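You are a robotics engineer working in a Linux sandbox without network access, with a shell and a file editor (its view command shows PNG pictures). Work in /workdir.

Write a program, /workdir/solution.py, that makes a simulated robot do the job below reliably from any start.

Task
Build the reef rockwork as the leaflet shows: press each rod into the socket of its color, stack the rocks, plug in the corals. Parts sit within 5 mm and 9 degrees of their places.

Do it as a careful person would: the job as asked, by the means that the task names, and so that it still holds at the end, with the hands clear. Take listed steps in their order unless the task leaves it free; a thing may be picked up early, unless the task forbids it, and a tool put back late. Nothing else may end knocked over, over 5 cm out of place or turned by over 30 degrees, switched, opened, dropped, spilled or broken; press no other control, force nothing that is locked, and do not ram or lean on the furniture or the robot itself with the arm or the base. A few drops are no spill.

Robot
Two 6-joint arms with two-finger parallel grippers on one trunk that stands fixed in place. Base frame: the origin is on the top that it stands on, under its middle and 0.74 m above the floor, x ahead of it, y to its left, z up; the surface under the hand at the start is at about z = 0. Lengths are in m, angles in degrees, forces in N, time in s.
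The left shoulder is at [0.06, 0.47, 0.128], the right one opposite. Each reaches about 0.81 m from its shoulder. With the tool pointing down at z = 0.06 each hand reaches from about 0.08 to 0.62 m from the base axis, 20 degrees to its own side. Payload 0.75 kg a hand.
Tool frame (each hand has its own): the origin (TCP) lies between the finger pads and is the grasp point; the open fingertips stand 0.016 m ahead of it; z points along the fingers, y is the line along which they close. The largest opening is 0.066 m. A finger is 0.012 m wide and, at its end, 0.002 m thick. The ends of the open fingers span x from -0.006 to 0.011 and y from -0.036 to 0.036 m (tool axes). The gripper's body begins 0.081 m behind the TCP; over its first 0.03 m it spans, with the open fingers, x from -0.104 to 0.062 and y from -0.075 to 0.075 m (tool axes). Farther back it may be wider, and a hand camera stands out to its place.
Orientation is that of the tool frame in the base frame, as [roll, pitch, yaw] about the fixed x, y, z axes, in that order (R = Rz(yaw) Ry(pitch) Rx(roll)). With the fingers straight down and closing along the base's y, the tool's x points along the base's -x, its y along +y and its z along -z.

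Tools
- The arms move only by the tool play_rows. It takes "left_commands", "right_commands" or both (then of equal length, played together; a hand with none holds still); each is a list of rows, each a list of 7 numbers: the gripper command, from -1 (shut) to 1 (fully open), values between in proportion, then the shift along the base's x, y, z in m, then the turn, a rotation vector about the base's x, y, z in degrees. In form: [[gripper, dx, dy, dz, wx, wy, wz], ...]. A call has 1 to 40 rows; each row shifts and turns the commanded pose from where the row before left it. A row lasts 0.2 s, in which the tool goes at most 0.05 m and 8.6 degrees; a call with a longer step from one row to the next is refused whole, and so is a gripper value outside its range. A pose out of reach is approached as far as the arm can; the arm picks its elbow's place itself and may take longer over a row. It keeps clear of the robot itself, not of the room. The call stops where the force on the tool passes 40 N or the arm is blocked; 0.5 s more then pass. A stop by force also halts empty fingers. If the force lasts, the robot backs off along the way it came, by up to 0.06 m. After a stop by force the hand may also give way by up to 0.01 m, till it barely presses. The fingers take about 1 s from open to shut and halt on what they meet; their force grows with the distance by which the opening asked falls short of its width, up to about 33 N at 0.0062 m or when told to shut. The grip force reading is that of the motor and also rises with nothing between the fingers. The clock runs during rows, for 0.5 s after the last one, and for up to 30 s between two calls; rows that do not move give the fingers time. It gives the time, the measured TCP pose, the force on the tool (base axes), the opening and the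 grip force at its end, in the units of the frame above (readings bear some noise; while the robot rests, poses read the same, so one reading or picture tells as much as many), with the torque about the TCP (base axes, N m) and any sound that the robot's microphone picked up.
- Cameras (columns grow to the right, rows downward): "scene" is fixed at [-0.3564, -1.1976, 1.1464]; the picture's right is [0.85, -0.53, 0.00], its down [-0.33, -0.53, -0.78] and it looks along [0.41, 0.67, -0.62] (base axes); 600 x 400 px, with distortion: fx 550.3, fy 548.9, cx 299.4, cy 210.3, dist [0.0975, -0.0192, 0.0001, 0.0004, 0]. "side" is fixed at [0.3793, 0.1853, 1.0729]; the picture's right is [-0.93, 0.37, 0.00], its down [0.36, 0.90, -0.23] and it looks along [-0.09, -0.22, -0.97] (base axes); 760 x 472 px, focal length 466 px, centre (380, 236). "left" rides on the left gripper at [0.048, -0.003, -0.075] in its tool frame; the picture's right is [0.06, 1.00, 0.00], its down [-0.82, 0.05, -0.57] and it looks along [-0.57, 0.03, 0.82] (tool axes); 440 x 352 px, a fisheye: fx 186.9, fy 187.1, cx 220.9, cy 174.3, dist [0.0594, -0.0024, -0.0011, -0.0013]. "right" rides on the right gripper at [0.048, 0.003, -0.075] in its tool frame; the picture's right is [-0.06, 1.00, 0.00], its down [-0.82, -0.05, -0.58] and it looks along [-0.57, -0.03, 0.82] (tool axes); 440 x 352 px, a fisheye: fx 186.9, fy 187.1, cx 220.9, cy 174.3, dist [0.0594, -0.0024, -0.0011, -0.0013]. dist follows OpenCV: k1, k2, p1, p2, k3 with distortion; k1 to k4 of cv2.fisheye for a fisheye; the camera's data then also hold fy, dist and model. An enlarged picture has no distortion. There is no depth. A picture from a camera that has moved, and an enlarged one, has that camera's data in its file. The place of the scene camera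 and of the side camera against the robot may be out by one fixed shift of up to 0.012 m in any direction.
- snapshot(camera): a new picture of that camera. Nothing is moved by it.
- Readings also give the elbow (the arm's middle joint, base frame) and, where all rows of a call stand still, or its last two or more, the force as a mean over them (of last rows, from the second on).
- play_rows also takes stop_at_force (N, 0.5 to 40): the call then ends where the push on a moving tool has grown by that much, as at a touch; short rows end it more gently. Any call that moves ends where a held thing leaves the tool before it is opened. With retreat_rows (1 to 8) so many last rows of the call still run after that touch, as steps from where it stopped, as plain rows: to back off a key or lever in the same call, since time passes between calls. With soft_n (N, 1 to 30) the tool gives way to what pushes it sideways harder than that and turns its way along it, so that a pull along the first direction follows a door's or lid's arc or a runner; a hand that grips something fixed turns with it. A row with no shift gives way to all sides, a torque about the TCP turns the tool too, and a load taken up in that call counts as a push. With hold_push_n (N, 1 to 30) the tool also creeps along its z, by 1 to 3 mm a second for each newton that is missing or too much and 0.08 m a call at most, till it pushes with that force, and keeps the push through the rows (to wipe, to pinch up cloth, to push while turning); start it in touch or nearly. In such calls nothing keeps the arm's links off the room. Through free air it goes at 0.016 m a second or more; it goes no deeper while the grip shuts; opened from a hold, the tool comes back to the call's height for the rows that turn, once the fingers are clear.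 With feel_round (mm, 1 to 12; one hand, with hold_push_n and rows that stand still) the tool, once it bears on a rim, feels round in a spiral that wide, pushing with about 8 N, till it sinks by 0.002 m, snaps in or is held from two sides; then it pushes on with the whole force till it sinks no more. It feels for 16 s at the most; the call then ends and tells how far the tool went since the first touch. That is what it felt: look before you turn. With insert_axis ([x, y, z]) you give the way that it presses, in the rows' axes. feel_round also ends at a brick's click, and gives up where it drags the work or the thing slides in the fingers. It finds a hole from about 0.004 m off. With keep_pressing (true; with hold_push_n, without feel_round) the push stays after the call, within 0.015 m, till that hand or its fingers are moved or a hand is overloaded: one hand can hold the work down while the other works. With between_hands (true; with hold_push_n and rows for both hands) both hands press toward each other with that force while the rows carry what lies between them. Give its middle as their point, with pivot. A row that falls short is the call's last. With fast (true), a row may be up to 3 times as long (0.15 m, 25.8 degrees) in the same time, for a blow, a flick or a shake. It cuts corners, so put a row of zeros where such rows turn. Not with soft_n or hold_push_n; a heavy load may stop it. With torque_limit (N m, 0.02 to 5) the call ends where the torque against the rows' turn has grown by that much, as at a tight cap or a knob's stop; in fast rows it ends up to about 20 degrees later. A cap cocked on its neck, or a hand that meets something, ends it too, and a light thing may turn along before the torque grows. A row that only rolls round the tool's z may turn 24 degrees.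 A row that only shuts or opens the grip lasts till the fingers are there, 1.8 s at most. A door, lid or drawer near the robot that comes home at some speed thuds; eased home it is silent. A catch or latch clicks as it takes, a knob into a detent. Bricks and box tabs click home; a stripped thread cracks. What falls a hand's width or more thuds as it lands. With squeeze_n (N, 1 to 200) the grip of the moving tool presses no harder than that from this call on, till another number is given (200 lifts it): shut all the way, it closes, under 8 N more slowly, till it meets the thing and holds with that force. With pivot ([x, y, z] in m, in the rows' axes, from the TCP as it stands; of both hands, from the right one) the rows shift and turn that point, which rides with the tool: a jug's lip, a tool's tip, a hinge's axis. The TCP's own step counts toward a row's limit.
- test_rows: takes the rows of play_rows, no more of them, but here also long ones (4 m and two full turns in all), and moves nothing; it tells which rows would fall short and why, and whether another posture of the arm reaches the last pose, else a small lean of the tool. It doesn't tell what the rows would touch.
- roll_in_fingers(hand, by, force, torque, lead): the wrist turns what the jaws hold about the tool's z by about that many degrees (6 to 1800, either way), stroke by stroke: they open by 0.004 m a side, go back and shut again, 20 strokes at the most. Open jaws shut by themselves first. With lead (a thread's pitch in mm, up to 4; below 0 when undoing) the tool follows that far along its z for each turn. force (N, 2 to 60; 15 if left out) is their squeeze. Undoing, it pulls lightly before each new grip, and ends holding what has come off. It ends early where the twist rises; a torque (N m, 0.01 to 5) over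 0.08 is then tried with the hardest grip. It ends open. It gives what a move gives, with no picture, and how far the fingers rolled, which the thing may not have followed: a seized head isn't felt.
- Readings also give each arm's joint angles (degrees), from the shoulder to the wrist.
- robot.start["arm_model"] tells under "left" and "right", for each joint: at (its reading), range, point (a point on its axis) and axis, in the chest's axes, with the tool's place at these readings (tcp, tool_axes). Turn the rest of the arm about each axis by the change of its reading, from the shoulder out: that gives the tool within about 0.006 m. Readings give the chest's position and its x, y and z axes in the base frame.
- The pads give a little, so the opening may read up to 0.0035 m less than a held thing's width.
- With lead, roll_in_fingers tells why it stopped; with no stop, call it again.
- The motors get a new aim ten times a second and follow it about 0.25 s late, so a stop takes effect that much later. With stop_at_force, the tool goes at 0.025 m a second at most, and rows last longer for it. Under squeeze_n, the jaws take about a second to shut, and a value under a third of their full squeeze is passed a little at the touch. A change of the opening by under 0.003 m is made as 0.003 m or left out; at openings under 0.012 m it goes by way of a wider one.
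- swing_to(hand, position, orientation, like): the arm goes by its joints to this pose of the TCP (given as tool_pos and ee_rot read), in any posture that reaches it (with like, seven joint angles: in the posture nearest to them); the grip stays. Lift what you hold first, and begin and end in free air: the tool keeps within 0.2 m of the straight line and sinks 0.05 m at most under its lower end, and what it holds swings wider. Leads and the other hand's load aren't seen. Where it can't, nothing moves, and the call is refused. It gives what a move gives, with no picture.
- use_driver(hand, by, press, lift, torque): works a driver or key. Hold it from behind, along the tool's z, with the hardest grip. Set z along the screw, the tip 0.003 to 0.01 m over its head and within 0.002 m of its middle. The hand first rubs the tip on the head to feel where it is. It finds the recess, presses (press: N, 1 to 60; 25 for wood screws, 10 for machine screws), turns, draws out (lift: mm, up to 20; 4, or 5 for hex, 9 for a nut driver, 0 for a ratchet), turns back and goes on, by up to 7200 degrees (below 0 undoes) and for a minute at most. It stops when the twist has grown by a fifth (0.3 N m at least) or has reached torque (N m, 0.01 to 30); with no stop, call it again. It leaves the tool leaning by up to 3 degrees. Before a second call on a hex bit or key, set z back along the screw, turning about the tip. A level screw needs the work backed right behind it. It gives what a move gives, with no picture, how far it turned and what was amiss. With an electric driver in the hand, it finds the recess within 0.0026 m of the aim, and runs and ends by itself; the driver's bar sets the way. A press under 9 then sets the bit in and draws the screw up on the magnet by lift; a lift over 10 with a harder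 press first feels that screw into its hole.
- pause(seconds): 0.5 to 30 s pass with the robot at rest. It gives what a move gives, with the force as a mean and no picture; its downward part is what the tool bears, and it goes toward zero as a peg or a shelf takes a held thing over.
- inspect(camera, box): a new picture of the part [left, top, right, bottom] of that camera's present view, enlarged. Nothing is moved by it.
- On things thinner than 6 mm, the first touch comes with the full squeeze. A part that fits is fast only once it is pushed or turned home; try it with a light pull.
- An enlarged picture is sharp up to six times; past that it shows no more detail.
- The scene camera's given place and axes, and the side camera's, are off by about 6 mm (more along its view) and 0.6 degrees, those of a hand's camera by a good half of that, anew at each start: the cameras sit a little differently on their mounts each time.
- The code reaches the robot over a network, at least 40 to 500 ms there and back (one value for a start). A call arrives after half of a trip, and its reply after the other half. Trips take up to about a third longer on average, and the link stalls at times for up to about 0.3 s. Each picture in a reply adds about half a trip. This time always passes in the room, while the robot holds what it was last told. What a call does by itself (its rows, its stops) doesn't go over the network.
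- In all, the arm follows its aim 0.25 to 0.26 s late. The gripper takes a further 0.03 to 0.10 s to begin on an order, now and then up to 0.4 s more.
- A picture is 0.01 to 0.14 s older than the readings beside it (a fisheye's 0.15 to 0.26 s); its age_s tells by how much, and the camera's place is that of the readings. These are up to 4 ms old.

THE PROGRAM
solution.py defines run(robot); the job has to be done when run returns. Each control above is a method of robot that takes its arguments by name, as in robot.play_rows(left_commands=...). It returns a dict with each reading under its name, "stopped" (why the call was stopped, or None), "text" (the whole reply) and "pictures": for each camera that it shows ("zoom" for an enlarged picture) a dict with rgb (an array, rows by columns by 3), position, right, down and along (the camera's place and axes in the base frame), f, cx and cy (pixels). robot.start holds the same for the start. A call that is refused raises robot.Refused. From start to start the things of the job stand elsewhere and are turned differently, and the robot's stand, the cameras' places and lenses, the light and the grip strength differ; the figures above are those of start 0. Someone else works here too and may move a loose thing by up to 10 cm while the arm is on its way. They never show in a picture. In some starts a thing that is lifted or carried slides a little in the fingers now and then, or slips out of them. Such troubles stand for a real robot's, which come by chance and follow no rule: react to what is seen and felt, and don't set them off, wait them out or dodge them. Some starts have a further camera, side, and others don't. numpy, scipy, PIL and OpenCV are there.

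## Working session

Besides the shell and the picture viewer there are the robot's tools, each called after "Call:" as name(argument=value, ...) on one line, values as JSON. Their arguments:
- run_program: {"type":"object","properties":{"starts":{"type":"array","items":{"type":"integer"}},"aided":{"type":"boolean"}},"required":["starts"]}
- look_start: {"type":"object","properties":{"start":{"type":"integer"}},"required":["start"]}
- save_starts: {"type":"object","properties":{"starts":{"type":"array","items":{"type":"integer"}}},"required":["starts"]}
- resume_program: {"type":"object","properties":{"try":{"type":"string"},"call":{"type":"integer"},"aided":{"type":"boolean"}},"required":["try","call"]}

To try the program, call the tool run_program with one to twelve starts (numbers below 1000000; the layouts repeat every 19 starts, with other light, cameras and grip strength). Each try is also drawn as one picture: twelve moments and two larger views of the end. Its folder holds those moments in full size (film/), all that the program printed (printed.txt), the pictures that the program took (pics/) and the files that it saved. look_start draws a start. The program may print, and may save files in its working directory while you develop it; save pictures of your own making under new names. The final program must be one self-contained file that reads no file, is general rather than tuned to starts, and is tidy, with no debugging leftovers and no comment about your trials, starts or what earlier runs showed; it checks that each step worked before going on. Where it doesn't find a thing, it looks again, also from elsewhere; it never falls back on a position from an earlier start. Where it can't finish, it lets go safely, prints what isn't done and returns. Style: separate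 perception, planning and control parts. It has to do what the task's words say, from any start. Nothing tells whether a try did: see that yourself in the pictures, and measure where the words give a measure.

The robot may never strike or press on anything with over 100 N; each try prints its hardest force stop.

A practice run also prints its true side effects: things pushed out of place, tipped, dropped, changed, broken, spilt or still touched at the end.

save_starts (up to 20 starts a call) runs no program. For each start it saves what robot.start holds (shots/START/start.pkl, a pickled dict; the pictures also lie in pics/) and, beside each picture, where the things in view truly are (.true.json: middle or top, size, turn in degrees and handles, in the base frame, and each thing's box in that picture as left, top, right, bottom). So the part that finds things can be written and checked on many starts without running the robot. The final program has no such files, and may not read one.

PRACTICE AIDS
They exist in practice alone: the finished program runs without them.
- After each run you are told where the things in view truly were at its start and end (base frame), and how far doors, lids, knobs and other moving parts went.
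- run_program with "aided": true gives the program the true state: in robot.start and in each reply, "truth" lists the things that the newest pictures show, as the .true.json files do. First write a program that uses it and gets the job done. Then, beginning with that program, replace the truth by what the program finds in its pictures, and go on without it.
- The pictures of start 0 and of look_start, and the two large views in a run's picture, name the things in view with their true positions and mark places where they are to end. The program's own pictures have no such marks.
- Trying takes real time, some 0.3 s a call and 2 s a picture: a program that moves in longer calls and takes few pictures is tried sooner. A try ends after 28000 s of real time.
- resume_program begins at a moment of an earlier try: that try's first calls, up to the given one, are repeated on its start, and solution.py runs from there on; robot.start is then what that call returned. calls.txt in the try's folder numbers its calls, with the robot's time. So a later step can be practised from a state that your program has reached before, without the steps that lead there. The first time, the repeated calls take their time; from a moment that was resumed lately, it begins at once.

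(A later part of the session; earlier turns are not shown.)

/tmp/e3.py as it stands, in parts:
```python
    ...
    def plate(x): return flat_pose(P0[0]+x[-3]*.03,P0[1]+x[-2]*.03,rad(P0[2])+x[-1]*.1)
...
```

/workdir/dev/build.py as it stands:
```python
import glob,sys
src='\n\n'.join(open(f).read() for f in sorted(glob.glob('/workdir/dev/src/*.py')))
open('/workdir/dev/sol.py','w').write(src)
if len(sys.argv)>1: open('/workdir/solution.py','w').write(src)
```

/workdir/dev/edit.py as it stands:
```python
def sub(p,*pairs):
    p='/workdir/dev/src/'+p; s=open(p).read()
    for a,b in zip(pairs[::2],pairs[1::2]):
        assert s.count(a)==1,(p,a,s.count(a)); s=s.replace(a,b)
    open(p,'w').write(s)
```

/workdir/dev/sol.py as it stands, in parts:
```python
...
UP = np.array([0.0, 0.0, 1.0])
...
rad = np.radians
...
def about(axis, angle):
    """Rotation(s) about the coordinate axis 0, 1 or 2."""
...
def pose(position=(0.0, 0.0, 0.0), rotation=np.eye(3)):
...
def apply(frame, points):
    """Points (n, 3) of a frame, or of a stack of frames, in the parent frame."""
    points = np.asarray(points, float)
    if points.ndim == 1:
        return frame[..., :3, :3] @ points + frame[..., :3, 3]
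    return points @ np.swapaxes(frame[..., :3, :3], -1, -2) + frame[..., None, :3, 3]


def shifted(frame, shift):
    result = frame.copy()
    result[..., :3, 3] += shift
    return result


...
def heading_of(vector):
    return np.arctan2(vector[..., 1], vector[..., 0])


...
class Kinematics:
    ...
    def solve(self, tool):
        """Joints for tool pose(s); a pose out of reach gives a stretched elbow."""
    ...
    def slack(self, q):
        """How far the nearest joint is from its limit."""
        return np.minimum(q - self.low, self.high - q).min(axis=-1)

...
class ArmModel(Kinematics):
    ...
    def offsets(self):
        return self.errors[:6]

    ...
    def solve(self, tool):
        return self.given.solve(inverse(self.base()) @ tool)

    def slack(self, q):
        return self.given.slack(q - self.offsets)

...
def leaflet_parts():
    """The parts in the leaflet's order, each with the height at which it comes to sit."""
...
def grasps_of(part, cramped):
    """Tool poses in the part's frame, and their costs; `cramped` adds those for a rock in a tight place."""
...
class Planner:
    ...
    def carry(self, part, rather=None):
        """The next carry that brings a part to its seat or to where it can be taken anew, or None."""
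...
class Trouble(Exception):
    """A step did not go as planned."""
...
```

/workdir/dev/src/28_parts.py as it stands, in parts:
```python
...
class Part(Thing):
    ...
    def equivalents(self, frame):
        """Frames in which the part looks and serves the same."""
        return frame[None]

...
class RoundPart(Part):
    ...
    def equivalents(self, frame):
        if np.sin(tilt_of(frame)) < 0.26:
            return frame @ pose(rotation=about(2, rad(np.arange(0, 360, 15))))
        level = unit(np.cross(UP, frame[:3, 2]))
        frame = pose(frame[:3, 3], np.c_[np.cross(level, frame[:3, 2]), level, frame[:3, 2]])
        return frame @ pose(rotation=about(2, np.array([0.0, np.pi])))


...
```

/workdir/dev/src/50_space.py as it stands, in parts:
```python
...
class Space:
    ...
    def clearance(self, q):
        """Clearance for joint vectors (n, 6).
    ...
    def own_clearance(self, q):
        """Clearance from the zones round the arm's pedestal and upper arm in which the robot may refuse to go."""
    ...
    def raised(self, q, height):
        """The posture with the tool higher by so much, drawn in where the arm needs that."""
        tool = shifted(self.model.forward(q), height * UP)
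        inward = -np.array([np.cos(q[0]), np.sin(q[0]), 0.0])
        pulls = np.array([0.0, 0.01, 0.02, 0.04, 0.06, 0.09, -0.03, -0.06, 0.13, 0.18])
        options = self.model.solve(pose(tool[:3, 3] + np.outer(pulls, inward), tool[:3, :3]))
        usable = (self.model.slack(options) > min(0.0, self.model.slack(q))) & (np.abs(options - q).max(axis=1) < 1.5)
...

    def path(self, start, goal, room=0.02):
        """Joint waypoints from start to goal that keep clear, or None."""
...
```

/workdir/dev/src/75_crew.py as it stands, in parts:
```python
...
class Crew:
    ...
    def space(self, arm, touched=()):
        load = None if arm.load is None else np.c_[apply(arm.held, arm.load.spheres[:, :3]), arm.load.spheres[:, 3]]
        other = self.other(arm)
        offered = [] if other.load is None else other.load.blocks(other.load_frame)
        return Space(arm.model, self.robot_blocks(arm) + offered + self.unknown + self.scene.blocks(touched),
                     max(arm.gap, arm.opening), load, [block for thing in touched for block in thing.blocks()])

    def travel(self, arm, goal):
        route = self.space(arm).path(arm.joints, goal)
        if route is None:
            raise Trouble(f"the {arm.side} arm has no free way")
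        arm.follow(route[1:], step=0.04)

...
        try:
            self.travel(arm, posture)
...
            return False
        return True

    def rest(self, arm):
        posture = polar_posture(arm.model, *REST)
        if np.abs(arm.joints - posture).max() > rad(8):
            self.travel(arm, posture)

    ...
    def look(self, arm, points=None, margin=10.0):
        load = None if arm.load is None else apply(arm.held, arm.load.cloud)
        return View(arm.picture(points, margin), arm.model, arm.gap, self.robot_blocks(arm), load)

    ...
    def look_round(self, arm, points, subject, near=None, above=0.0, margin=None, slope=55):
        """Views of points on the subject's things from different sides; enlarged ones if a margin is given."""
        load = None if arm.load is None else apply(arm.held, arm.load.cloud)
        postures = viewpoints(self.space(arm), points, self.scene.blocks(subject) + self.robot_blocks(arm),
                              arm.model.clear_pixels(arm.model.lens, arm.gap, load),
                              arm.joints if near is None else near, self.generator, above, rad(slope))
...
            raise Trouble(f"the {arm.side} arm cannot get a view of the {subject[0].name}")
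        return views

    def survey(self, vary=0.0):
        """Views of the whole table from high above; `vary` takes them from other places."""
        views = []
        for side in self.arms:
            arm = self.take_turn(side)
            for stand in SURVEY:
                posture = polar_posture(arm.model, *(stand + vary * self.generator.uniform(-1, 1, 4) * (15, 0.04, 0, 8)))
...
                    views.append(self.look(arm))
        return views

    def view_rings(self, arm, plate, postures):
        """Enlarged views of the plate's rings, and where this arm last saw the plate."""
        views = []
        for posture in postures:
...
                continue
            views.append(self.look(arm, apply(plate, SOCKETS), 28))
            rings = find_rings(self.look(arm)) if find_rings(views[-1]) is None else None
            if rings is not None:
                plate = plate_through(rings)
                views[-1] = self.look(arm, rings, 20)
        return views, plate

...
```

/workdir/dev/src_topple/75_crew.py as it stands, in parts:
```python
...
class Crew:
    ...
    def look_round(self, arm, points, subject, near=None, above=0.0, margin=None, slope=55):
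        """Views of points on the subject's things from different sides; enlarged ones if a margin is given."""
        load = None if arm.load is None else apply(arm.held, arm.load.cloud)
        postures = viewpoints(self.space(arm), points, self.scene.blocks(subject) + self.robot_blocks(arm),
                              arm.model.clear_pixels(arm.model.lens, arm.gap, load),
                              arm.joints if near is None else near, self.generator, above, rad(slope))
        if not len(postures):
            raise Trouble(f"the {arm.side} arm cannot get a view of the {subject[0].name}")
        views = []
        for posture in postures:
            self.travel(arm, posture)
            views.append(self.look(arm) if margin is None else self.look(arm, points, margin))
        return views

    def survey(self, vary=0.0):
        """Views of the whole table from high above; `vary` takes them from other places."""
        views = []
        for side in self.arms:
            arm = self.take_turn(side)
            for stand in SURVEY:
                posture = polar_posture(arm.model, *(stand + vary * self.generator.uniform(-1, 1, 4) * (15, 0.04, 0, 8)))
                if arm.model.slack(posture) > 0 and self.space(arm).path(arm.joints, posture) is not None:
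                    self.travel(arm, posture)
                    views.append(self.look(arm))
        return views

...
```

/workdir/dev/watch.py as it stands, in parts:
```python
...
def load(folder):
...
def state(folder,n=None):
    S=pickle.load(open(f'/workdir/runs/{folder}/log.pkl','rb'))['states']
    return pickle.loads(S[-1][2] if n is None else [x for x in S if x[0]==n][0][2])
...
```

```bash
cd /workdir/dev; cat edit.py | head -20; python3 - <<'E'
from edit import sub
sub('50_space.py','''        usable = (self.model.slack(options) > min(0.0, self.model.slack(q))) & (np.abs(options - q).max(axis=1) < 1.5)
        return options[np.argmax(usable)] if usable.any() else q
''','''        usable = (self.model.slack(options) > min(0.0, self.model.slack(q))) & (np.abs(options - q).max(axis=1) < 1.5)
        bent = options[:, 2] - self.model.offsets[2] > min(rad(28), q[2] - self.model.offsets[2] + 2 * height)
        return options[np.argmax(usable * (1 + bent))] if usable.any() else q
''')
sub('75_crew.py','''    def rest(self, arm):
''','''    def visit(self, arm, posture):
        """Goes to a posture that can be done without; tells whether the arm got there."""
        try:
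            self.travel(arm, posture)
        except Trouble:
            return False
        return True

    def rest(self, arm):
''',
'''        if not len(postures):
            raise Trouble(f"the {arm.side} arm cannot get a view of the {subject[0].name}")
        views = []
        for posture in postures:
            self.travel(arm, posture)
            views.append(self.look(arm) if margin is None else self.look(arm, points, margin))
        return views
''','''        views = [self.look(arm) if margin is None else self.look(arm, points, margin)
                 for posture in postures if self.visit(arm, posture)]
        if not views:
            raise Trouble(f"the {arm.side} arm cannot get a view of the {subject[0].name}")
        return views
''',
'''                if arm.model.slack(posture) > 0 and self.space(arm).path(arm.joints, posture) is not None:
                    self.travel(arm, posture)
                    views.append(self.look(arm))
''','''                if arm.model.slack(posture) > 0 and self.visit(arm, posture):
                    views.append(self.look(arm))
''',
'''        for posture in postures:
            self.travel(arm, posture)
            views.append(self.look(arm, apply(plate, SOCKETS), 28))
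''','''        for posture in postures:
            if not self.visit(arm, posture):
                continue
            views.append(self.look(arm, apply(plate, SOCKETS), 28))
''')
E
grep -n "carry None\|PRINT\|CHAOS\|==" ../runs/036_start1017/trace.txt | tail -28 | cut -c1-160; cat /tmp/vh.py
```

```text
def sub(p,*pairs):
    p='/workdir/dev/src/'+p; s=open(p).read()
    for a,b in zip(pairs[::2],pairs[1::2]):
        assert s.count(a)==1,(p,a,s.count(a)); s=s.replace(a,b)
    open(p,'w').write(s)
480:1457 2818  carry None 1s
481:1457 2818 PRINT green brain coral: no arm can take it
482:1460 2826 == green brain coral real 2977
483:1460 2826  carry None 1s
486:1464 2832  carry None 1s
487:1464 2832 PRINT green brain coral: no arm can take it
488:1467 2840 == green brain coral real 2994
489:1467 2840  carry None 1s
492:1471 2846  carry None 1s
493:1471 2846 PRINT green brain coral: no arm can take it
494:1474 2855 == green brain coral real 3011
495:1474 2855  carry None 1s
498:1478 2862  carry None 1s
499:1478 2862 PRINT green brain coral: no arm can take it
500:1481 2870 == green brain coral real 3027
501:1481 2870  carry None 1s
504:1485 2878  carry None 1s
505:1485 2878 PRINT green brain coral: no arm can take it
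506:1488 2886 == green brain coral real 3042
507:1488 2886  carry None 1s
510:1492 2892  carry None 1s
511:1492 2892 PRINT green brain coral: no arm can take it
512:1495 2901 == green brain coral real 3055
513:1495 2901  carry None 1s
516:1499 2907  carry None 1s
517:1499 2907 PRINT green brain coral: no arm can take it
518:1502 2916 PRINT Stopped: the green brain coral could not be put in
519:1506 2926 PRINT Not done: green brain coral.
import sys; sys.path.insert(0,'/workdir/dev')
from watch import *
import plot
# folder view ids: raw view with the fit that used it and the mask's border
L=load(sys.argv[1]); ims=[]
for i in map(int,sys.argv[2:]):
    v=L['V'][i]; im=v.rgb.copy()
    cs,_=cv2.findContours(v.clear.astype(np.uint8),cv2.RETR_LIST,cv2.CHAIN_APPROX_NONE); cv2.drawContours(im,cs,-1,(0,255,255),1)
    rs=[r for r in L['fits'] if i in r['views'] and r['fit'] and len(r['views'])<4]
    for r in rs[:1]:
        sc,t=scene_of(r); im=overlay(v,t.contours(r['fit'].frame,v.eye),im)
    if v.lens.fisheye: im=im[:,44:396]
    ims.append(cv2.resize(im,(400,400),interpolation=cv2.INTER_AREA))
plot.grid(ims,min(len(ims),4 if len(ims)>6 else 3),'/tmp/a.png')
```

```bash
cd /workdir/dev; sed -n '/^class Part/,/^class Plate\|^class Holder\|^class Scene/p' src/28_parts.py | head -190; sed -n '/^class Space/,/def raised/p' src/50_space.py
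```

```text
class Part(Thing):
    """A part of the rockwork; `seat` is its place in the plate's frame."""
    supports = ()  # the things that it goes into or onto
    depth = 0.0    # how far it slides into or onto them
    lead_in = 0.005  # over this much of that way it may still sit on a rim
    forces = (13.0, 30.0)  # the most with which it is pressed there, and farther in
    stride = 0.0   # how far it may be lowered at once when it is past the rim
    openings = (FULL_GAP, FULL_GAP)  # the fingers' gap to come near it: as a rule, and where it is cramped
    grip = (0.0, FULL_GAP)  # the range of their gap when they hold it
    cramped = False

    def __init__(self, name, colour, size, sockets, level):
        super().__init__(name, colour, size)
        self.sockets = sockets
        self.seat = pose((np.mean([SOCKET_X[socket] for socket in sockets]), 0.0, level))

    @property
    def opening(self):
        return self.openings[self.cramped]

    def equivalents(self, frame):
        """Frames in which the part looks and serves the same."""
        return frame[None]

    def steady_postures(self):
        """The postures in which it is best put down."""
        return pose()[None]


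class RoundPart(Part):
    """A part whose turn about its own axis does not matter."""

    def equivalents(self, frame):
        if np.sin(tilt_of(frame)) < 0.26:
            return frame @ pose(rotation=about(2, rad(np.arange(0, 360, 15))))
        level = unit(np.cross(UP, frame[:3, 2]))
        frame = pose(frame[:3, 3], np.c_[np.cross(level, frame[:3, 2]), level, frame[:3, 2]])
        return frame @ pose(rotation=about(2, np.array([0.0, np.pi])))


class Rod(RoundPart):
    openings, grip = (0.036, 0.02), (0.004, 0.014)

    def __init__(self, colour, length):
        super().__init__(colour + " rod", colour, (2 * ROD_RADIUS, 2 * ROD_RADIUS, length), [colour],
                         PLATE_SIZE[2] - SOCKET_DEPTH)
        self.cloud = lathe((ROD_RADIUS - 0.0015, 0.0), (ROD_RADIUS, 0.002),
                           (ROD_RADIUS, length - 0.002), (ROD_RADIUS - 0.0015, length))
        self.spheres = np.array([(0.0, 0.0, z, ROD_RADIUS) for z in np.linspace(ROD_RADIUS, length, 10)])
        self.shape = [Block(pose(UP * length / 2), (0.0, 0.0, length / 2 - 0.003), ROD_RADIUS)]

    def contours(self, frame, eye):
        points, normals = hull_contour(apply(frame, self.cloud), eye, 0.0005)
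        # Its nearer end shows best where it is along its axis, so that is sampled more densely.
        across, distances = unit(np.cross(eye - frame[:3, 3], frame[:3, 2])), norm(points - eye)
        kept = (np.arange(len(points)) % 3 == 0) | (np.abs(normals @ across) < 0.6) & (distances < distances.mean())
        return [Contour(points[kept], normals[kept], coloured(self.colour), 0.00025)]

    def postures(self):
        return [pose(), *self.steady_postures()]

    def steady_postures(self):
        return np.array(self.turned(about(1, np.pi / 2), np.pi))

    def equivalents(self, frame):
        frames = super().equivalents(frame)
        if tilt_of(frame) < rad(15):
            return frames
        return np.vstack([frames, frames @ pose(UP * self.height, about(0, np.pi))])


class Coral(RoundPart):
    """A stem, a disc and a crown, whose outline is given as pairs of radius and height."""
    openings, grip, lead_in, forces = (0.046, 0.034), (0.017, 0.03), 0.0017, (20.0, 28.0)

    def __init__(self, name, colour, crown, socket, rock_top):
        super().__init__(name, colour, (2 * DISC_RADIUS, 2 * DISC_RADIUS, crown[-1][1]), [socket], rock_top - DISC_BOTTOM)
        self.stem = lathe((ROD_RADIUS - 0.0015, 0.0), (ROD_RADIUS, 0.003), (ROD_RADIUS, DISC_BOTTOM))
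        self.disc = lathe((DISC_RADIUS - 0.001, DISC_BOTTOM), (DISC_RADIUS, DISC_BOTTOM + 0.001),
                          (DISC_RADIUS, DISC_TOP - 0.001), (DISC_RADIUS - 0.001, DISC_TOP))
        self.crown = lathe(*crown, count=16)
        self.cloud = np.vstack([self.stem, self.disc, self.crown])
        self.spheres = np.array([(0.0, 0.0, 0.005, 0.005), (0.0, 0.0, 0.022, 0.013), (0.0, 0.0, self.height - 0.012, 0.013)])
        middle = (DISC_BOTTOM + self.height) / 2
        self.shape = [Block(pose(UP * DISC_BOTTOM / 2), (0.0, 0.0, DISC_BOTTOM / 2 - 0.004), ROD_RADIUS),
                      Block(pose(UP * middle), (0.005, 0.005, middle - DISC_BOTTOM - 0.008), 0.008)]

    def patches(self):
        return [(self.crown, self.colour), (self.disc, "plug")]

    def contours(self, frame, eye):
        pieces = [apply(frame, piece) for piece in (self.stem, self.disc, self.crown)]
        looks = ((coloured("plug"), 0.00025, 0.001), (coloured("plug", self.colour), 0.00025, 0.001),
                 (coloured(self.colour), 0.0015, 0.002))
        contours = []
        for piece, (inside, spread, spacing) in zip(pieces, looks):
            points, normals = hull_contour(piece, eye, spacing)
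            free = ~np.any([covered(points + 0.0007 * normals, other, eye) for other in pieces if other is not piece], axis=0)
            contours.append(Contour(points[free], normals[free], inside, spread))
        return contours

    def postures(self):
        return [*self.steady_postures(), *self.turned(about(1, rad(55))), self.turned(about(1, np.pi))[0]]

    def steady_postures(self):
        return np.array([pose(), *self.turned(about(1, rad(100)))])


class Rock(Part):
    grip, forces, stride = (0.018, 0.063), (5.0, 5.0), 0.015

    def __init__(self, name, colour, size, sockets, level):
        super().__init__(name, colour, size, sockets, level)
        self.holes = np.array([(SOCKET_X[socket] - self.seat[0, 3], 0.0, self.height) for socket in sockets])
        table = np.frombuffer(bytes.fromhex(ROCK_OUTLINES[name]), np.uint8).reshape(len(ROCK_LEVELS), -1) / 200
        rings = CubicSpline(np.linspace(0, 1, table.shape[1] + 1), np.c_[table, table[:, 0]], axis=1,
                            bc_type="periodic")(np.arange(256) / 256)
        levels = np.linspace(0.0, 1.0, 21)
        radii = np.array([np.interp(levels, ROCK_LEVELS, column) for column in rings.T]).T
        surface = (radii[..., None] * circle(0.5, count=256) + levels[:, None, None] * UP) * self.size
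        self.surface, self.cloud = surface.reshape(-1, 3), surface[::4, ::8].reshape(-1, 3)
        radius = min(self.size[1:]) / 2
        self.spheres = np.array([(x, y, self.height / 2, radius)
                                 for x in np.linspace(-1, 1, 7) * (self.size[0] / 2 - radius)
                                 for y in np.array([-1, 1]) * (self.size[1] / 2 - radius)])
        self.shape = [Block(pose(UP * self.height / 2), self.size / 2 - 0.014, 0.014)]

    def contours(self, frame, eye):
        frame = frame @ pose(-ROCK_BEVEL * UP)
        surface = apply(frame, self.surface)
        contours = [Contour(*loop_contour(surface[outermost(surface, eye, 110)], eye), coloured(self.colour), 0.0004)]
        facing = unit(eye - frame[:3, 3]) @ frame[:3, 2]
        for hole in self.holes if abs(facing) > 0.6 else ():
            contours.append(Contour(*rim_contour(frame, hole * (1, 1, facing > 0), HOLE_RADIUS, eye), dark, 0.0004, 0.004))
        return contours

    def equivalents(self, frame):
        return frame @ pose(rotation=about(2, np.pi * np.arange(len(self.holes))))  # the arch is alike at both ends

    def lookalikes(self, frame):
        middle = UP * self.height / 2
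        return [frame @ pose(middle, about(axis, np.pi)) @ pose(-middle) for axis in range(3)]

    def postures(self):
        return self.turned(np.eye(3)) + self.turned(about(0, np.pi))

    def rare_postures(self):
        frames = [frame for angle in range(0, 360, 30) for frame in self.turned(about(0, np.pi / 2) @ about(2, rad(angle)))]
        return [frame for frame in frames if frame[2, 3] < 0.042]

    def steady_postures(self):
        return np.array(self.turned(np.eye(3)))


def leaflet_parts():
    """The parts in the leaflet's order, each with the height at which it comes to sit."""
    top = dict.fromkeys(SOCKET_X, PLATE_SIZE[2])
    parts = [Rod("orange", 0.1), Rod("yellow", 0.068), Rod("green", 0.082)]
    for name, colour, size, sockets in (
            ("white rock", "white", (0.089, 0.058, 0.042), ["orange"]),
            ("beige rock", "beige", (0.076, 0.056, 0.042), ["yellow"]),
            ("purple rock", "purple", (0.075, 0.053, 0.05), ["green"]),
            ("long arch rock", "white", (0.168, 0.05, 0.03), ["orange", "yellow"]),
            ("pink rock", "pink", (0.067, 0.048, 0.032), ["orange"]),
            ("grey rock", "grey", (0.06, 0.049, 0.036), ["green"])):
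        parts.append(Rock(name, colour, size, sockets, top[sockets[0]]))
        top.update({socket: top[socket] + size[2] for socket in sockets})
    for name, colour, crown, socket in (
            ("teal staghorn coral", "teal", ((0.005, DISC_TOP), (0.011, 0.042), (0.004, 0.055)), "orange"),
            ("orange polyp coral", "orange", ((0.0085, DISC_TOP), (0.013, 0.0345), (0.01, 0.038)), "yellow"),
            ("green brain coral", "green",
             ((0.0128, DISC_TOP), (0.013, 0.028), (0.0112, 0.035), (0.007, 0.0408), (0.002, 0.043)), "green")):
        parts.append(Coral(name, colour, crown, socket, top[socket]))
    return parts


class Scene:
class Space:
    """Tells how far one arm, with what it carries, stays from the obstacles."""

    def __init__(self, model, blocks, gap=FULL_GAP, load=None, touched=()):
        self.model, self.blocks, self.touched = model, list(blocks), list(touched)
        self.hand = np.vstack([finger_spheres(gap), PALM_SPHERES - (0, 0, 0, 0.006)])
        self.near = np.vstack([finger_spheres(gap)] + ([] if load is None else [load]))

    def clearance(self, q):
        """Clearance for joint vectors (n, 6).

        Fingers and load may come close to things; the hand's body and the arm need more room,
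        also from the blocks in `touched`, which the fingers and the load are meant to meet.
        """
        elbow, wrist, tool = self.model.links(np.atleast_2d(q))
        near_points, near_radii = apply(tool, self.near[:, :3]), self.near[:, 3]
        steps = np.linspace(0.0, 1.0, 8)[:, None]
        forearm = elbow[:, None] * steps + wrist[:, None] * (1 - steps)
        far_points = np.concatenate([apply(tool, PALM_SPHERES[:, :3]), forearm], axis=1)
        far_radii = np.r_[PALM_SPHERES[:, 3], np.full(8, 0.04)] + 0.005
        gaps = [(far_points[..., 2] - far_radii).min(axis=1),
                (near_points[..., 2] - near_radii).min(axis=1) + 0.004]
        for block in self.blocks:
            gaps.append((block.distance(near_points) - near_radii).min(axis=1))
        for block in self.blocks + self.touched:
            gaps.append((block.distance(far_points) - far_radii).min(axis=1))
        return np.min(gaps, axis=0)

    def own_clearance(self, q):
        """Clearance from the zones round the arm's pedestal and upper arm in which the robot may refuse to go."""
        elbow, _, tool = self.model.given.links(np.atleast_2d(q) - self.model.offsets)
        shoulder, points = self.model.shoulder, apply(tool, self.hand[:, :3])
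        pedestal = np.maximum(norm(points[..., :2] - shoulder[:2]) - 0.127, points[..., 2] - 0.088)
        along, offset = (elbow - shoulder)[:, None], points - shoulder
        share = np.clip((offset * along).sum(axis=-1) / self.model.upper ** 2, 0.0, 1.0)
        distances = np.minimum(pedestal, norm(offset - share[..., None] * along) - 0.063)
        return (distances - self.hand[:, 3]).min(axis=1)

    def lowest(self, q):
        """The height of the lowest point of the fingers and their load."""
        return (apply(self.model.forward(q), self.near[:, :3])[..., 2] - self.near[:, 3]).min(axis=-1)

    def admits(self, tools, room=0.004):
        """Joints for tool poses (n, 4, 4), and their clearance (-1 where out of reach or too tight)."""
        q = self.model.solve(tools)
        clear = np.full(len(q), -1.0)
        reached = self.model.slack(q) > 0
        if reached.any():
            clear[reached] = np.minimum(self.clearance(q[reached]), self.own_clearance(q[reached]) + room - 0.005)
        return q, np.where(clear >= room, clear, -1.0)

    def raised(self, q, height):
```

```bash
cd /workdir/dev; python3 build.py; sed -n '/^class Scene/,$p' src/28_parts.py; python3 - <<'E'
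from watch import *
b=state('036_start1017',1460); sc=b.scene; p=sc.parts[-1]
print(p.frame[:3,3]*1e3,p.frame[:3,2].round(2).tolist(),sc.plate.frame[:3,3]*1e3,np.degrees(heading_of(sc.plate.frame[:3,0])))
p.cramped=True
G,c=grasps_of(p,True)
for side in b.planner.models:
    sp=b.planner.space(side,p,[p]); 
    for g in G:
        out=[]
        for f in p.equivalents(p.frame):
            q=np.array([sp.model.solve(shifted(f@g,h*UP)) for h in np.linspace(0,.05,4)])
            if (f@g)[2,2]<-0.3: out.append('down %.2f slack %.0f clear %.1f own %.1f'%((f@g)[2,2],np.degrees(sp.model.slack(q).min()),sp.clearance(q).min()*1e3,sp.own_clearance(q).min()*1e3))
        if out: print(side,'%.0f'%-np.degrees(np.arctan2(g[2,0],-g[2,2])),out)
E
python3 /tmp/vh.py 036_start1017 $(grep " track green" ../runs/036_start1017/trace.txt | tail -1 | grep -o '\[[0-9, ]*\]$' | tr -d '[],')
```

```text
class Scene:
    """What is known about where everything is."""

    def __init__(self):
        self.parts = leaflet_parts()
        self.plate, self.holders, self.leaflet = Plate(self.parts), [Holder(), Holder()], Leaflet()
        rods, rocks = {}, {}
        for part in self.parts:
            if isinstance(part, Rod):
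                part.supports, part.depth, rods[part.colour] = [self.plate], SOCKET_DEPTH, part
            elif isinstance(part, Rock):
                part.supports = [rods[socket] for socket in part.sockets]
                part.depth = max(rod.seat[2, 3] + rod.height for rod in part.supports) - part.seat[2, 3]
                rocks.update(dict.fromkeys(part.sockets, part))
            else:
                part.supports, part.depth = [rocks[part.sockets[0]]], DISC_BOTTOM

    @property
    def things(self):
        """Everything, the larger things before the smaller ones of like colours."""
        return [self.plate, self.leaflet, *self.holders, *sorted(self.parts, key=lambda part: -part.size.max())]

    def known(self, without=()):
        return [thing for thing in self.things if thing.frame is not None and thing not in without]

    def blocks(self, without=()):
        return [block for thing in self.known(without) for block in thing.blocks()]

    def hiding(self, thing):
        """The blocks that may hide a thing."""
        return self.blocks([thing, *(part for part in self.parts if part.placed and thing is self.plate)])

    def ground(self, points):
        """The height of what a part would stand on at these points."""
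        heights = np.zeros(points.shape[:-1])
        for thing in [self.plate, *self.holders]:
            if thing.frame is not None:
                inside = np.all(np.abs(apply(inverse(thing.frame), points)[..., :2]) < thing.size[:2] / 2, axis=-1)
                heights[inside] = thing.height
        return heights

    def resting(self, thing):
        """A thing's frame, set level on its ground if it stands about upright."""
        x, y, z = thing.frame[:3, 3]
        ground = self.ground(thing.frame[None, :3, 3])[0] if isinstance(thing, Part) else 0.0
        if isinstance(thing, Part) and (thing.placed or tilt_of(thing.frame) > rad(8) or abs(z - ground) > 0.008):
            return thing.frame
        return flat_pose(x, y, heading_of(thing.frame[:3, 0]), ground)

    def entries(self, part):
        """The mouths of the holes, or the tops of the rods, at which a part goes in or on."""
        if isinstance(part, Rock):
            return np.array([apply(rod.frame, UP * rod.height) for rod in part.supports])
        support, nominal = part.supports[0], part.seat[:3, 3] + UP * part.depth
        if support is self.plate:
            return apply(support.frame, [nominal])
        return apply(nearest(support.equivalents(support.frame), self.plate.frame), [nominal - support.seat[:3, 3]])

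    def goal(self, part):
        """Where a part is to end, going by where its supports are."""
        return flat_pose(*self.entries(part).mean(axis=0)[:2], heading_of(self.plate.frame[:3, 0]), part.seat[2, 3])

    def ready(self, thing):
        """Whether it is a part whose supports are in place."""
        return isinstance(thing, Part) and all(support is self.plate or support.placed for support in thing.supports)

    def top(self):
        """The height of what has been built."""
        return max([self.plate.height] + [part.frame[2, 3] + part.height for part in self.parts if part.placed])

    def offset(self, part):
        """How far a part is from its goal: sideways, upward, and by what angle."""
        goal = self.goal(part)
        frame = nearest(part.equivalents(part.frame), goal)
        step = difference(goal, frame)
        return norm(step[:2]), step[2], tilt_of(frame) if isinstance(part, RoundPart) else norm(step[3:])

    def engaged(self, part):
        """Whether a part has entered its hole or been threaded on its rods."""
        sideways, upward, _ = self.offset(part)
        return sideways < 0.006 and -0.006 < upward < part.depth - 0.003 and tilt_of(part.frame) < rad(15)

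    def seated(self, part):
        sideways, upward, angle = self.offset(part)
        return sideways < 0.0045 and -0.004 < upward < (0.003 if isinstance(part, Rock) else 0.002) and angle < rad(5)

    def move(self, thing, frame):
        """Takes a new pose of a thing; the plate carries what has been built."""
        for part in self.parts:
            if thing is self.plate and part.placed:
                part.frame = frame @ inverse(thing.frame) @ part.frame
        thing.frame = frame
[158.4   1.4  17.7] [-0.19, -0.96, -0.21] [245.7  42.1  -0. ] -89.16152228849484
left -55 ['down -0.68 slack -21 clear -2.5 own 76.4']
left -47 ['down -0.57 slack -26 clear -0.8 own 82.7']
left -40 ['down -0.46 slack -30 clear -7.8 own 73.7']
left -33 ['down -0.35 slack -34 clear -17.6 own 59.2']
left 30 ['down -0.30 slack -36 clear -82.6 own 51.3']
left 38 ['down -0.43 slack -31 clear -67.4 own 66.7']
left 45 ['down -0.54 slack -27 clear -52.3 own 82.2']
left 52 ['down -0.64 slack -22 clear -35.5 own 98.3']
left 60 ['down -0.74 slack -17 clear -14.4 own 114.1']
left 68 ['down -0.83 slack -16 clear -8.5 own 120.2']
left -85 ['down -0.95 slack 10 clear -13.0 own 108.3']
left -100 ['down -1.00 slack 12 clear -11.7 own 147.8']
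left -115 ['down -0.98 slack 18 clear -16.9 own 190.2']
left -128 ['down -0.90 slack 19 clear -27.8 own 198.3']
left -140 ['down -0.79 slack 8 clear -28.3 own 187.4']
left -150 ['down -0.67 slack 10 clear -28.6 own 184.6']
left 85 ['down -0.95 slack 17 clear -10.9 own 176.5']
left 100 ['down -1.00 slack 29 clear -13.0 own 201.0']
left 115 ['down -0.98 slack 37 clear -11.1 own 200.9']
left 128 ['down -0.90 slack 19 clear -24.5 own 200.7']
left 140 ['down -0.79 slack 8 clear -24.2 own 195.4']
left 150 ['down -0.67 slack 9 clear -27.3 own 187.5']
right -55 ['down -0.68 slack -65 clear -7.3 own 139.7']
right -47 ['down -0.57 slack -68 clear -4.2 own 121.4']
right -40 ['down -0.46 slack -68 clear -9.5 own 108.2']
right -33 ['down -0.35 slack -69 clear -22.3 own 97.9']
right 30 ['down -0.30 slack -69 clear -89.3 own 92.0']
right 38 ['down -0.43 slack -68 clear -70.4 own 101.8']
right 45 ['down -0.54 slack -68 clear -52.7 own 113.5']
right 52 ['down -0.64 slack -67 clear -34.3 own 128.0']
right 60 ['down -0.74 slack -60 clear -12.6 own 136.8']
right 68 ['down -0.83 slack -6 clear -9.1 own 142.0']
right -85 ['down -0.95 slack 22 clear -13.0 own 199.6']
right -100 ['down -1.00 slack 39 clear -11.7 own 200.9']
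right -115 ['down -0.98 slack 29 clear -16.9 own 201.0']
right -128 ['down -0.90 slack 16 clear -27.8 own 165.2']
right -140 ['down -0.79 slack -5 clear -28.3 own 126.9']
right -150 ['down -0.67 slack -22 clear -28.9 own 105.9']
right 85 ['down -0.95 slack -8 clear -10.9 own 169.6']
right 100 ['down -1.00 slack -8 clear -13.0 own 168.8']
right 115 ['down -0.98 slack -8 clear -11.1 own 130.4']
right 128 ['down -0.90 slack -8 clear -24.5 own 102.3']
right 140 ['down -0.79 slack -8 clear -24.2 own 73.2']
right 150 ['down -0.67 slack -23 clear -27.4 own 73.7']
```

View /tmp/a.png

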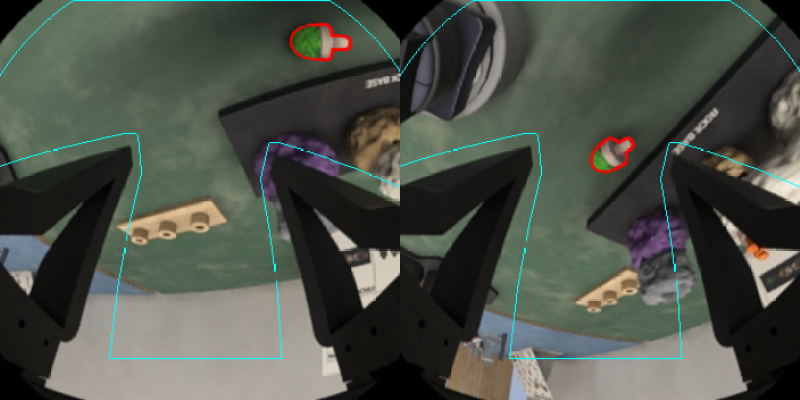

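```bash
cd /workdir/dev; python3 - <<'E'
from edit import sub
sub('28_parts.py','''        return frame @ pose(rotation=about(2, np.array([0.0, np.pi])))
''','''        leans = np.array([0, -10, 10, -18, 18] if self.cramped else [0])  # these let the hand lean away from a neighbour
        return frame @ pose(rotation=about(2, rad(np.r_[leans, leans + 180])))
''')
E
python3 build.py; python3 - <<'E'
from watch import *
b=state('036_start1017',1460); sc=b.scene; p=sc.parts[-1]; b.planner.accepts=lambda *a: True
t=time.time(); c=b.planner.carry(p); print(c and (c.side,c.final,(c.source@c.grasp)[:3,:3].round(2).tolist(),c.target[:3,3]*1e3),time.time()-t)
E
awk '$1>=790 && $1<=810' ../runs/036_start1017/trace.txt | cut -c1-170;  echo; awk '$1>=1025 && $1<=1041' ../runs/036_start1017/trace.txt | cut -c1-170; echo; awk '$1>=625 && $1<=643' ../runs/036_start1015/trace.txt | cut -c1-170
```

```text
('right', True, [[0.15, 0.92, 0.36], [0.94, -0.25, 0.22], [0.29, 0.3, -0.91]], array([247.2, -62.7,  89. ])) 1.151928186416626
 790 1492  held a0.89 s0.59 n65 gap 35.6 d [-0.4  0.3 -0.7] [-0.3  0.7 -0.2] err [ 3.  -7.9  0.1] tilt 4/4 yaw -1 229
 793 1499  close a0.97 s0.78 n108 d [-0.9  2.   0.1] err [ 1.6 -5.5  0.3] tilt 4/4 yaw -0 230
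 797 1507  settle [ 1.2  0.1 -0.1]
 805 1519  held a0.80 s0.54 n59 gap 46.1 d [ 0.6 -0.1 -0.2] [-0.  -0.   0.2] err [ 2.2 -4.7  0.4] tilt 4/4 yaw -0 231
 808 1532 !! stopped in row 13 (left hand): the held thing left the tool; the commanded pose is now the measured one ['heard: thud', 'stopped in row 13 (left hand): the h
 808 1532 PRINT grey rock: the left arm was stopped: stopped in row 13 (left hand): the held thing left the tool; the commanded pose is now the measured one

1026 2014  close a0.86 s0.50 n69 d [-0.8 -4.4 -1.6] err [ 1.4 -8.  -2.3] tilt 8/17 yaw 2 317
1030 2021  settle [-0.2 -0.6 -0.4]
1037 2032  SLID
1037 2032  held a0.77 s0.61 n84 gap 44.8 d [ 6.7 -0.7 -3.6] [ 4.9 19.  -0.8] err [-0.2 -6.4  1.5] tilt 17/17 yaw -0 318
1040 2046 !! stopped in row 9 (right hand): the held thing left the tool; the commanded pose is now the measured one ['heard: thud', 'stopped in row 9 (right hand): the h
1040 2046 PRINT grey rock: the right arm was stopped: stopped in row 9 (right hand): the held thing left the tool; the commanded pose is now the measured one
1041 2048 ** moved orange polyp coral [0.233, -0.365, 0.019] 25.0 16 -> [0.163, -0.348, 0.013] -149.0 97

 625 1116  settle [0.1 1.6 0.9]
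 629 1121  held a0.95 s0.80 n110 gap 46.2 d [-0.1 -0.8 -0.1] [-0.2  0.5  0.1] err [-1.5 -3.8  0.8] tilt 178/179 yaw 0 182
 631 1129  held a0.88 s0.79 n109 gap 46.2 d [ 0.  -0.9 -0.2] [-0.3  0.4  0. ] err [-0.3 -0.9  0. ] tilt 29/29 yaw -0 183
 633 1135  close a0.98 s0.92 n127 d [-1.6 -1.9  3. ] err [-1.9 -1.3  0.8] tilt 30/29 yaw 0 184
 637 1142  settle [-0.2  0.1 -0.4]
 642 1150 !! stopped in row 2 (right hand): the held thing left the tool; the commanded pose is now the measured one ['heard: thud', 'stopped in row 2 (right hand): the h
```

```bash
cd /workdir/dev; python3 - <<'E'
import pickle
for f,rs in (('036_start1015',[(636,643)]),('036_start1017',[(797,809),(1030,1041)])):
    C=pickle.load(open(f'../runs/{f}/log.pkl','rb'))['calls']
    for a,b in rs:
        print(f)
        for n,kw,o in C:
            if a<=n<=b:
                k=[x for x in kw if 'commands' in x][0]
                print(n,k[:5],len(kw[k]),'g%.1f'%kw[k][0][0],*['%s gap %.1f F%.0f ft%s'%(s[0],o[s+'_finger_gap']*1e3,o[s+'_gripper_force'],[round(x) for x in o[s+'_ft_force']]) for s in ('left','right')],o.get('heard'))
E
grep -c "left the tool; the commanded pose is now the measured one \[" ../runs/03[2-6]*/trace.txt; grep -h "left the tool" ../runs/036_start101[5-7]/trace.txt | grep PRINT | cut -c1-100;  awk '$1>=770 && $1<=790' ../runs/036_start1017/trace.txt | cut -c1-150
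```

```text
036_start1015
636 right 6 g1.0 l gap 46.2 F25 ft[-3, 2, 1] r gap 65.9 F0 ft[3, 5, 2] None
637 right 6 g1.0 l gap 46.2 F25 ft[-2, 1, 0] r gap 65.9 F0 ft[2, 4, 1] None
638 right 7 g1.0 l gap 46.2 F25 ft[-2, 1, 0] r gap 65.9 F0 ft[1, 1, 3] None
639 right 2 g1.0 l gap 46.2 F25 ft[-2, 2, 1] r gap 65.9 F0 ft[0, 1, 2] None
640 right 2 g1.0 l gap 46.2 F24 ft[-3, 2, 0] r gap 65.9 F0 ft[1, 0, 1] None
641 right 6 g-1.0 l gap 45.8 F24 ft[-3, 2, -1] r gap 43.0 F25 ft[-1, -2, 0] None
642 left_ 3 g1.0 l gap 65.8 F0 ft[0, 0, 0] r gap 0.0 F20 ft[0, 0, 0] thud
643 left_ 6 g1.0 l gap 65.8 F0 ft[-5, 3, 1] r gap 0.0 F20 ft[0, -1, 0] None
036_start1017
797 left_ 6 g1.0 l gap 66.0 F0 ft[3, -6, 2] r gap 35.6 F31 ft[-1, 0, 0] None
798 left_ 6 g1.0 l gap 66.0 F0 ft[0, 0, 0] r gap 35.6 F31 ft[-1, 0, -1] None
799 left_ 2 g1.0 l gap 66.0 F0 ft[0, -1, 2] r gap 35.6 F31 ft[-1, 0, 0] None
800 left_ 2 g1.0 l gap 66.0 F0 ft[0, 0, 2] r gap 35.6 F31 ft[-2, -1, -1] None
801 left_ 6 g-1.0 l gap 46.1 F31 ft[2, 0, 4] r gap 35.6 F31 ft[-1, -1, -1] None
802 right 4 g1.0 l gap 46.1 F31 ft[1, 0, 1] r gap 65.6 F0 ft[-3, -2, 1] None
803 right 6 g1.0 l gap 46.1 F31 ft[1, 0, 1] r gap 65.6 F0 ft[-4, -1, 1] None
804 left_ 8 g-1.0 l gap 46.1 F30 ft[0, 0, -3] r gap 65.6 F0 ft[-4, -2, 1] None
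806 left_ 21 g-1.0 l gap 45.6 F29 ft[4, 2, 1] r gap 65.6 F0 ft[-3, -1, 0] None
807 right 19 g1.0 l gap 45.6 F30 ft[2, 1, 2] r gap 65.6 F0 ft[-1, 1, -3] None
808 left_ 22 g-1.0 l gap 0.0 F21 ft[0, -1, 1] r gap 65.6 F0 ft[1, 0, -2] thud
809 left_ 5 g-1.0 l gap 0.0 F22 ft[1, 0, 1] r gap 65.6 F0 ft[-2, 0, -2] None
036_start1017
1030 right 6 g1.0 l gap 35.4 F31 ft[0, 0, 0] r gap 65.6 F0 ft[3, 5, 2] None
1031 right 6 g1.0 l gap 35.4 F32 ft[0, 0, 0] r gap 65.6 F0 ft[2, 6, 2] None
1032 right 2 g1.0 l gap 35.4 F31 ft[0, 0, -1] r gap 65.6 F0 ft[2, 5, 1] None
1033 right 6 g-1.0 l gap 35.4 F31 ft[-2, -1, 2] r gap 44.8 F31 ft[2, 2, -1] None
1034 left_ 4 g1.0 l gap 66.0 F0 ft[-2, 2, 1] r gap 44.8 F31 ft[1, 1, 1] None
1035 left_ 6 g1.0 l gap 66.0 F0 ft[-4, 4, 1] r gap 44.8 F30 ft[1, 1, 0] None
1036 right 7 g-1.0 l gap 66.0 F0 ft[-4, 5, 1] r gap 44.8 F30 ft[-4, -4, -4] None
1038 right 21 g-1.0 l gap 66.0 F0 ft[-3, 3, 0] r gap 44.8 F31 ft[4, 0, 3] None
1039 left_ 24 g1.0 l gap 66.0 F0 ft[3, 1, 2] r gap 44.8 F31 ft[3, 1, 1] None
1040 right 23 g-1.0 l gap 66.0 F0 ft[2, 1, 2] r gap 0.0 F21 ft[1, 0, 1] thud
1041 left_ 5 g1.0 l gap 66.0 F0 ft[1, 0, -1] r gap 0.0 F21 ft[-1, -1, -1] None
../runs/032_start1008/trace.txt:0
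../runs/032_start1012/trace.txt:0
../runs/033_start1008/trace.txt:0
../runs/034_start1007/trace.txt:0
../runs/035_start1008/trace.txt:0
../runs/036_start1014/trace.txt:0
../runs/036_start1015/trace.txt:1
../runs/036_start1016/trace.txt:0
../runs/036_start1017/trace.txt:2
 808 1532 PRINT grey rock: the left arm was stopped: stopped in row 13 (left hand): the held thing l
1040 2046 PRINT grey rock: the right arm was stopped: stopped in row 9 (right hand): the held thing 
 774 1445 locate grey rock a0.70 s1.00 n440 err [-0.2 -4.4  2. ] tilt 89/90 yaw 3 8s 
 774 1445  built grey rock a0.08 s0.55 n874 d [-0.2  3.6  0.6] err [-9.6 96.  61.6] tilt 0/90 yaw -167 [213, 214, 215, 216, 217, 218, 219, 220, 221, 2
 774 1445  carry right pitch 15 roll 89 STOP [320. -80.] 6s
 779 1467  track grey rock a0.77 s0.94 n207 d [ 1.3 -1.6 -2.2] err [ 1.6 -4.5 -1. ] tilt 92/90 yaw -5 [225, 226]
 779 1467  track plate a0.71 s0.71 n691 d [ 2.5 -0.2  0. ] err [ 3.6 -6.7  0. ] tilt 0/0 yaw -0 [225, 226]
 779 1467  track holder a0.94 s0.41 n98 d [ 0.8 -7.  -1.2]  [225, 226]
 779 1467  carry right pitch -165 roll 88 STOP [320. -80.] 6s
 781 1476  close a0.93 s1.00 n110 d [-0.1 -0.4  0.4] err [ 1.4 -5.4 -0.4] tilt 91/90 yaw -3 227
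 783 1480  settle [-0.5 -0.7  0.4]
 788 1487  held a0.89 s0.58 n64 gap 35.6 d [-0.5  0.4 -0.8] [-0.2  0.2 -0.1] err [ 1.5 -6.2  0.7] tilt 91/90 yaw -2 228
 790 1492  held a0.89 s0.59 n65 gap 35.6 d [-0.4  0.3 -0.7] [-0.3  0.7 -0.2] err [ 3.  -7.9  0.1] tilt 4/4 yaw -1 229
```

```bash
cd /workdir/dev; python3 - <<'E'
from sol import *
np.set_printoptions(suppress=True,precision=1,linewidth=200)
for r in leaflet_parts():
    if isinstance(r,Rock):
        S=r.surface.reshape(21,256,3)
        w=lambda x:np.ptp(r.surface[np.abs(r.surface[:,0]-x)<.001,1])*1e3
        print(r.name,r.size*1e3,'top x',S[-1,:,0].min().round(3),S[-1,:,0].max().round(3),'bottom',S[0,:,0].min().round(3),S[0,:,0].max().round(3),'width',np.array([w(x) for x in np.arange(-.02,.0201,.004)]))
E
grep -n "locate grey\|not where\|CHAOS lands" ../runs/036_start1017/trace.txt | cut -c1-140 | sed -n 1,40p
```

```text
white rock [89. 58. 42.] top x -0.039 0.041 bottom -0.034 0.034 width [52.3 53.7 54.  54.7 55.7 56.6 57.3 56.9 55.  51.5 49.1]
beige rock [76. 56. 42.] top x -0.034 0.035 bottom -0.028 0.028 width [48.  50.2 51.9 53.4 54.4 55.3 55.4 54.8 52.7 49.1 45. ]
purple rock [75. 53. 50.] top x -0.029 0.029 bottom -0.026 0.028 width [42.9 47.  49.7 51.3 52.4 53.3 52.9 52.6 51.9 49.9 45.5]
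long arch rock [168.  50.  30.] top x -0.08 0.08 bottom -0.075 0.074 width [43.8 41.6 39.3 37.2 35.4 34.4 35.4 37.1 39.2 41.5 43.7]
pink rock [67. 48. 32.] top x -0.026 0.029 bottom -0.025 0.022 width [40.6 43.9 46.1 47.7 48.  47.4 47.4 46.9 45.4 41.5 36.7]
grey rock [60. 49. 36.] top x -0.027 0.027 bottom -0.021 0.022 width [33.7 38.6 42.9 46.6 48.8 49.5 48.8 47.7 46.  41.  34.9]
17:  75  141 locate grey rock a0.68 s0.86 n449 err [ 5.  -8.4  1. ] tilt 0/0 yaw 7 8s 
72: 189  375 CHAOS lands [0.122, 0.233, 0.015] 52.0 90
102: 280  538 CHAOS lands [0.38, -0.02, 0.027] 171.0 75
148: 427  821 CHAOS lands [0.341, -0.029, 0.026] -106.0 91
190: 563 1081 CHAOS lands [0.246, -0.056, 0.043] -86.0 0
212: 620 1185 CHAOS lands [0.376, 0.154, 0.015] -63.0 180
256: 745 1401 CHAOS lands [0.255, -0.155, 0.025] 72.0 90
259: 774 1445 locate grey rock a0.70 s1.00 n440 err [-0.2 -4.4  2. ] tilt 89/90 yaw 3 8s 
276: 835 1573 locate grey rock a0.38 s0.36 n177 err [ -127.6 -1322.9    11.7] tilt 92/112 yaw 78 10s 
283: 842 1616 locate grey rock a0.42 s0.44 n110 err [  -37.1 -1313.8     6.3] tilt 57/112 yaw -120 3s [243, 244]
284: 842 1616 PRINT grey rock: it is not where it was
286: 871 1665 locate grey rock a0.34 s0.73 n361 err [  438.  -1371.5    -3.9] tilt 0/112 yaw 48 9s 
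290: 875 1683 locate grey rock a0.35 s0.81 n179 err [  382.6 -1352.3    14.9] tilt 108/112 yaw 78 4s [257, 258]
291: 875 1683 PRINT grey rock: it is not where it was
293: 904 1732 locate grey rock a0.76 s0.20 n101 err [-313.4 -190.5    2.5] tilt 171/112 yaw 45 4s 
301: 914 1754 locate grey rock a0.42 s0.39 n96 err [-317.2 -264.3   24.5] tilt 98/112 yaw 167 4s [271, 272]
302: 914 1754 PRINT grey rock: it is not where it was
304: 942 1800 locate grey rock a0.30 s0.41 n193 err [-368.9 -570.1    6.1] tilt 86/112 yaw 87 9s 
308: 947 1837 locate grey rock a0.16 s0.59 n164 err [-379.6 -467.1    1.7] tilt 174/112 yaw -28 3s [285, 286]
309: 947 1837 PRINT grey rock: it is not where it was
311: 975 1886 locate grey rock a0.45 s0.67 n314 err [  449.6 -1331.     14.2] tilt 15/112 yaw -87 8s 
315: 979 1902 locate grey rock a0.35 s0.70 n155 err [  421.9 -1351.9    17.5] tilt 83/112 yaw -11 3s [299, 300]
316: 979 1902 PRINT grey rock: it is not where it was
318:1006 1947 locate grey rock a0.47 s0.54 n236 err [  8.2 -13.8   8. ] tilt 27/112 yaw 49 9s 
322:1011 1967 locate grey rock a0.61 s1.00 n220 err [ 9.8 -7.6 -0.5] tilt 110/112 yaw 2 4s [312, 313]
337:1069 2090 locate grey rock a0.73 s0.81 n357 err [-0.9 -7.5 -1. ] tilt 82/87 yaw 9 8s 
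378:1167 2298 CHAOS lands [0.434, -0.237, 0.012] -140.0 93
407:1266 2464 CHAOS lands [0.233, -0.134, 0.013] -118.0 97
448:1394 2688 CHAOS lands [0.153, -0.014, 0.013] -16.0 103
```

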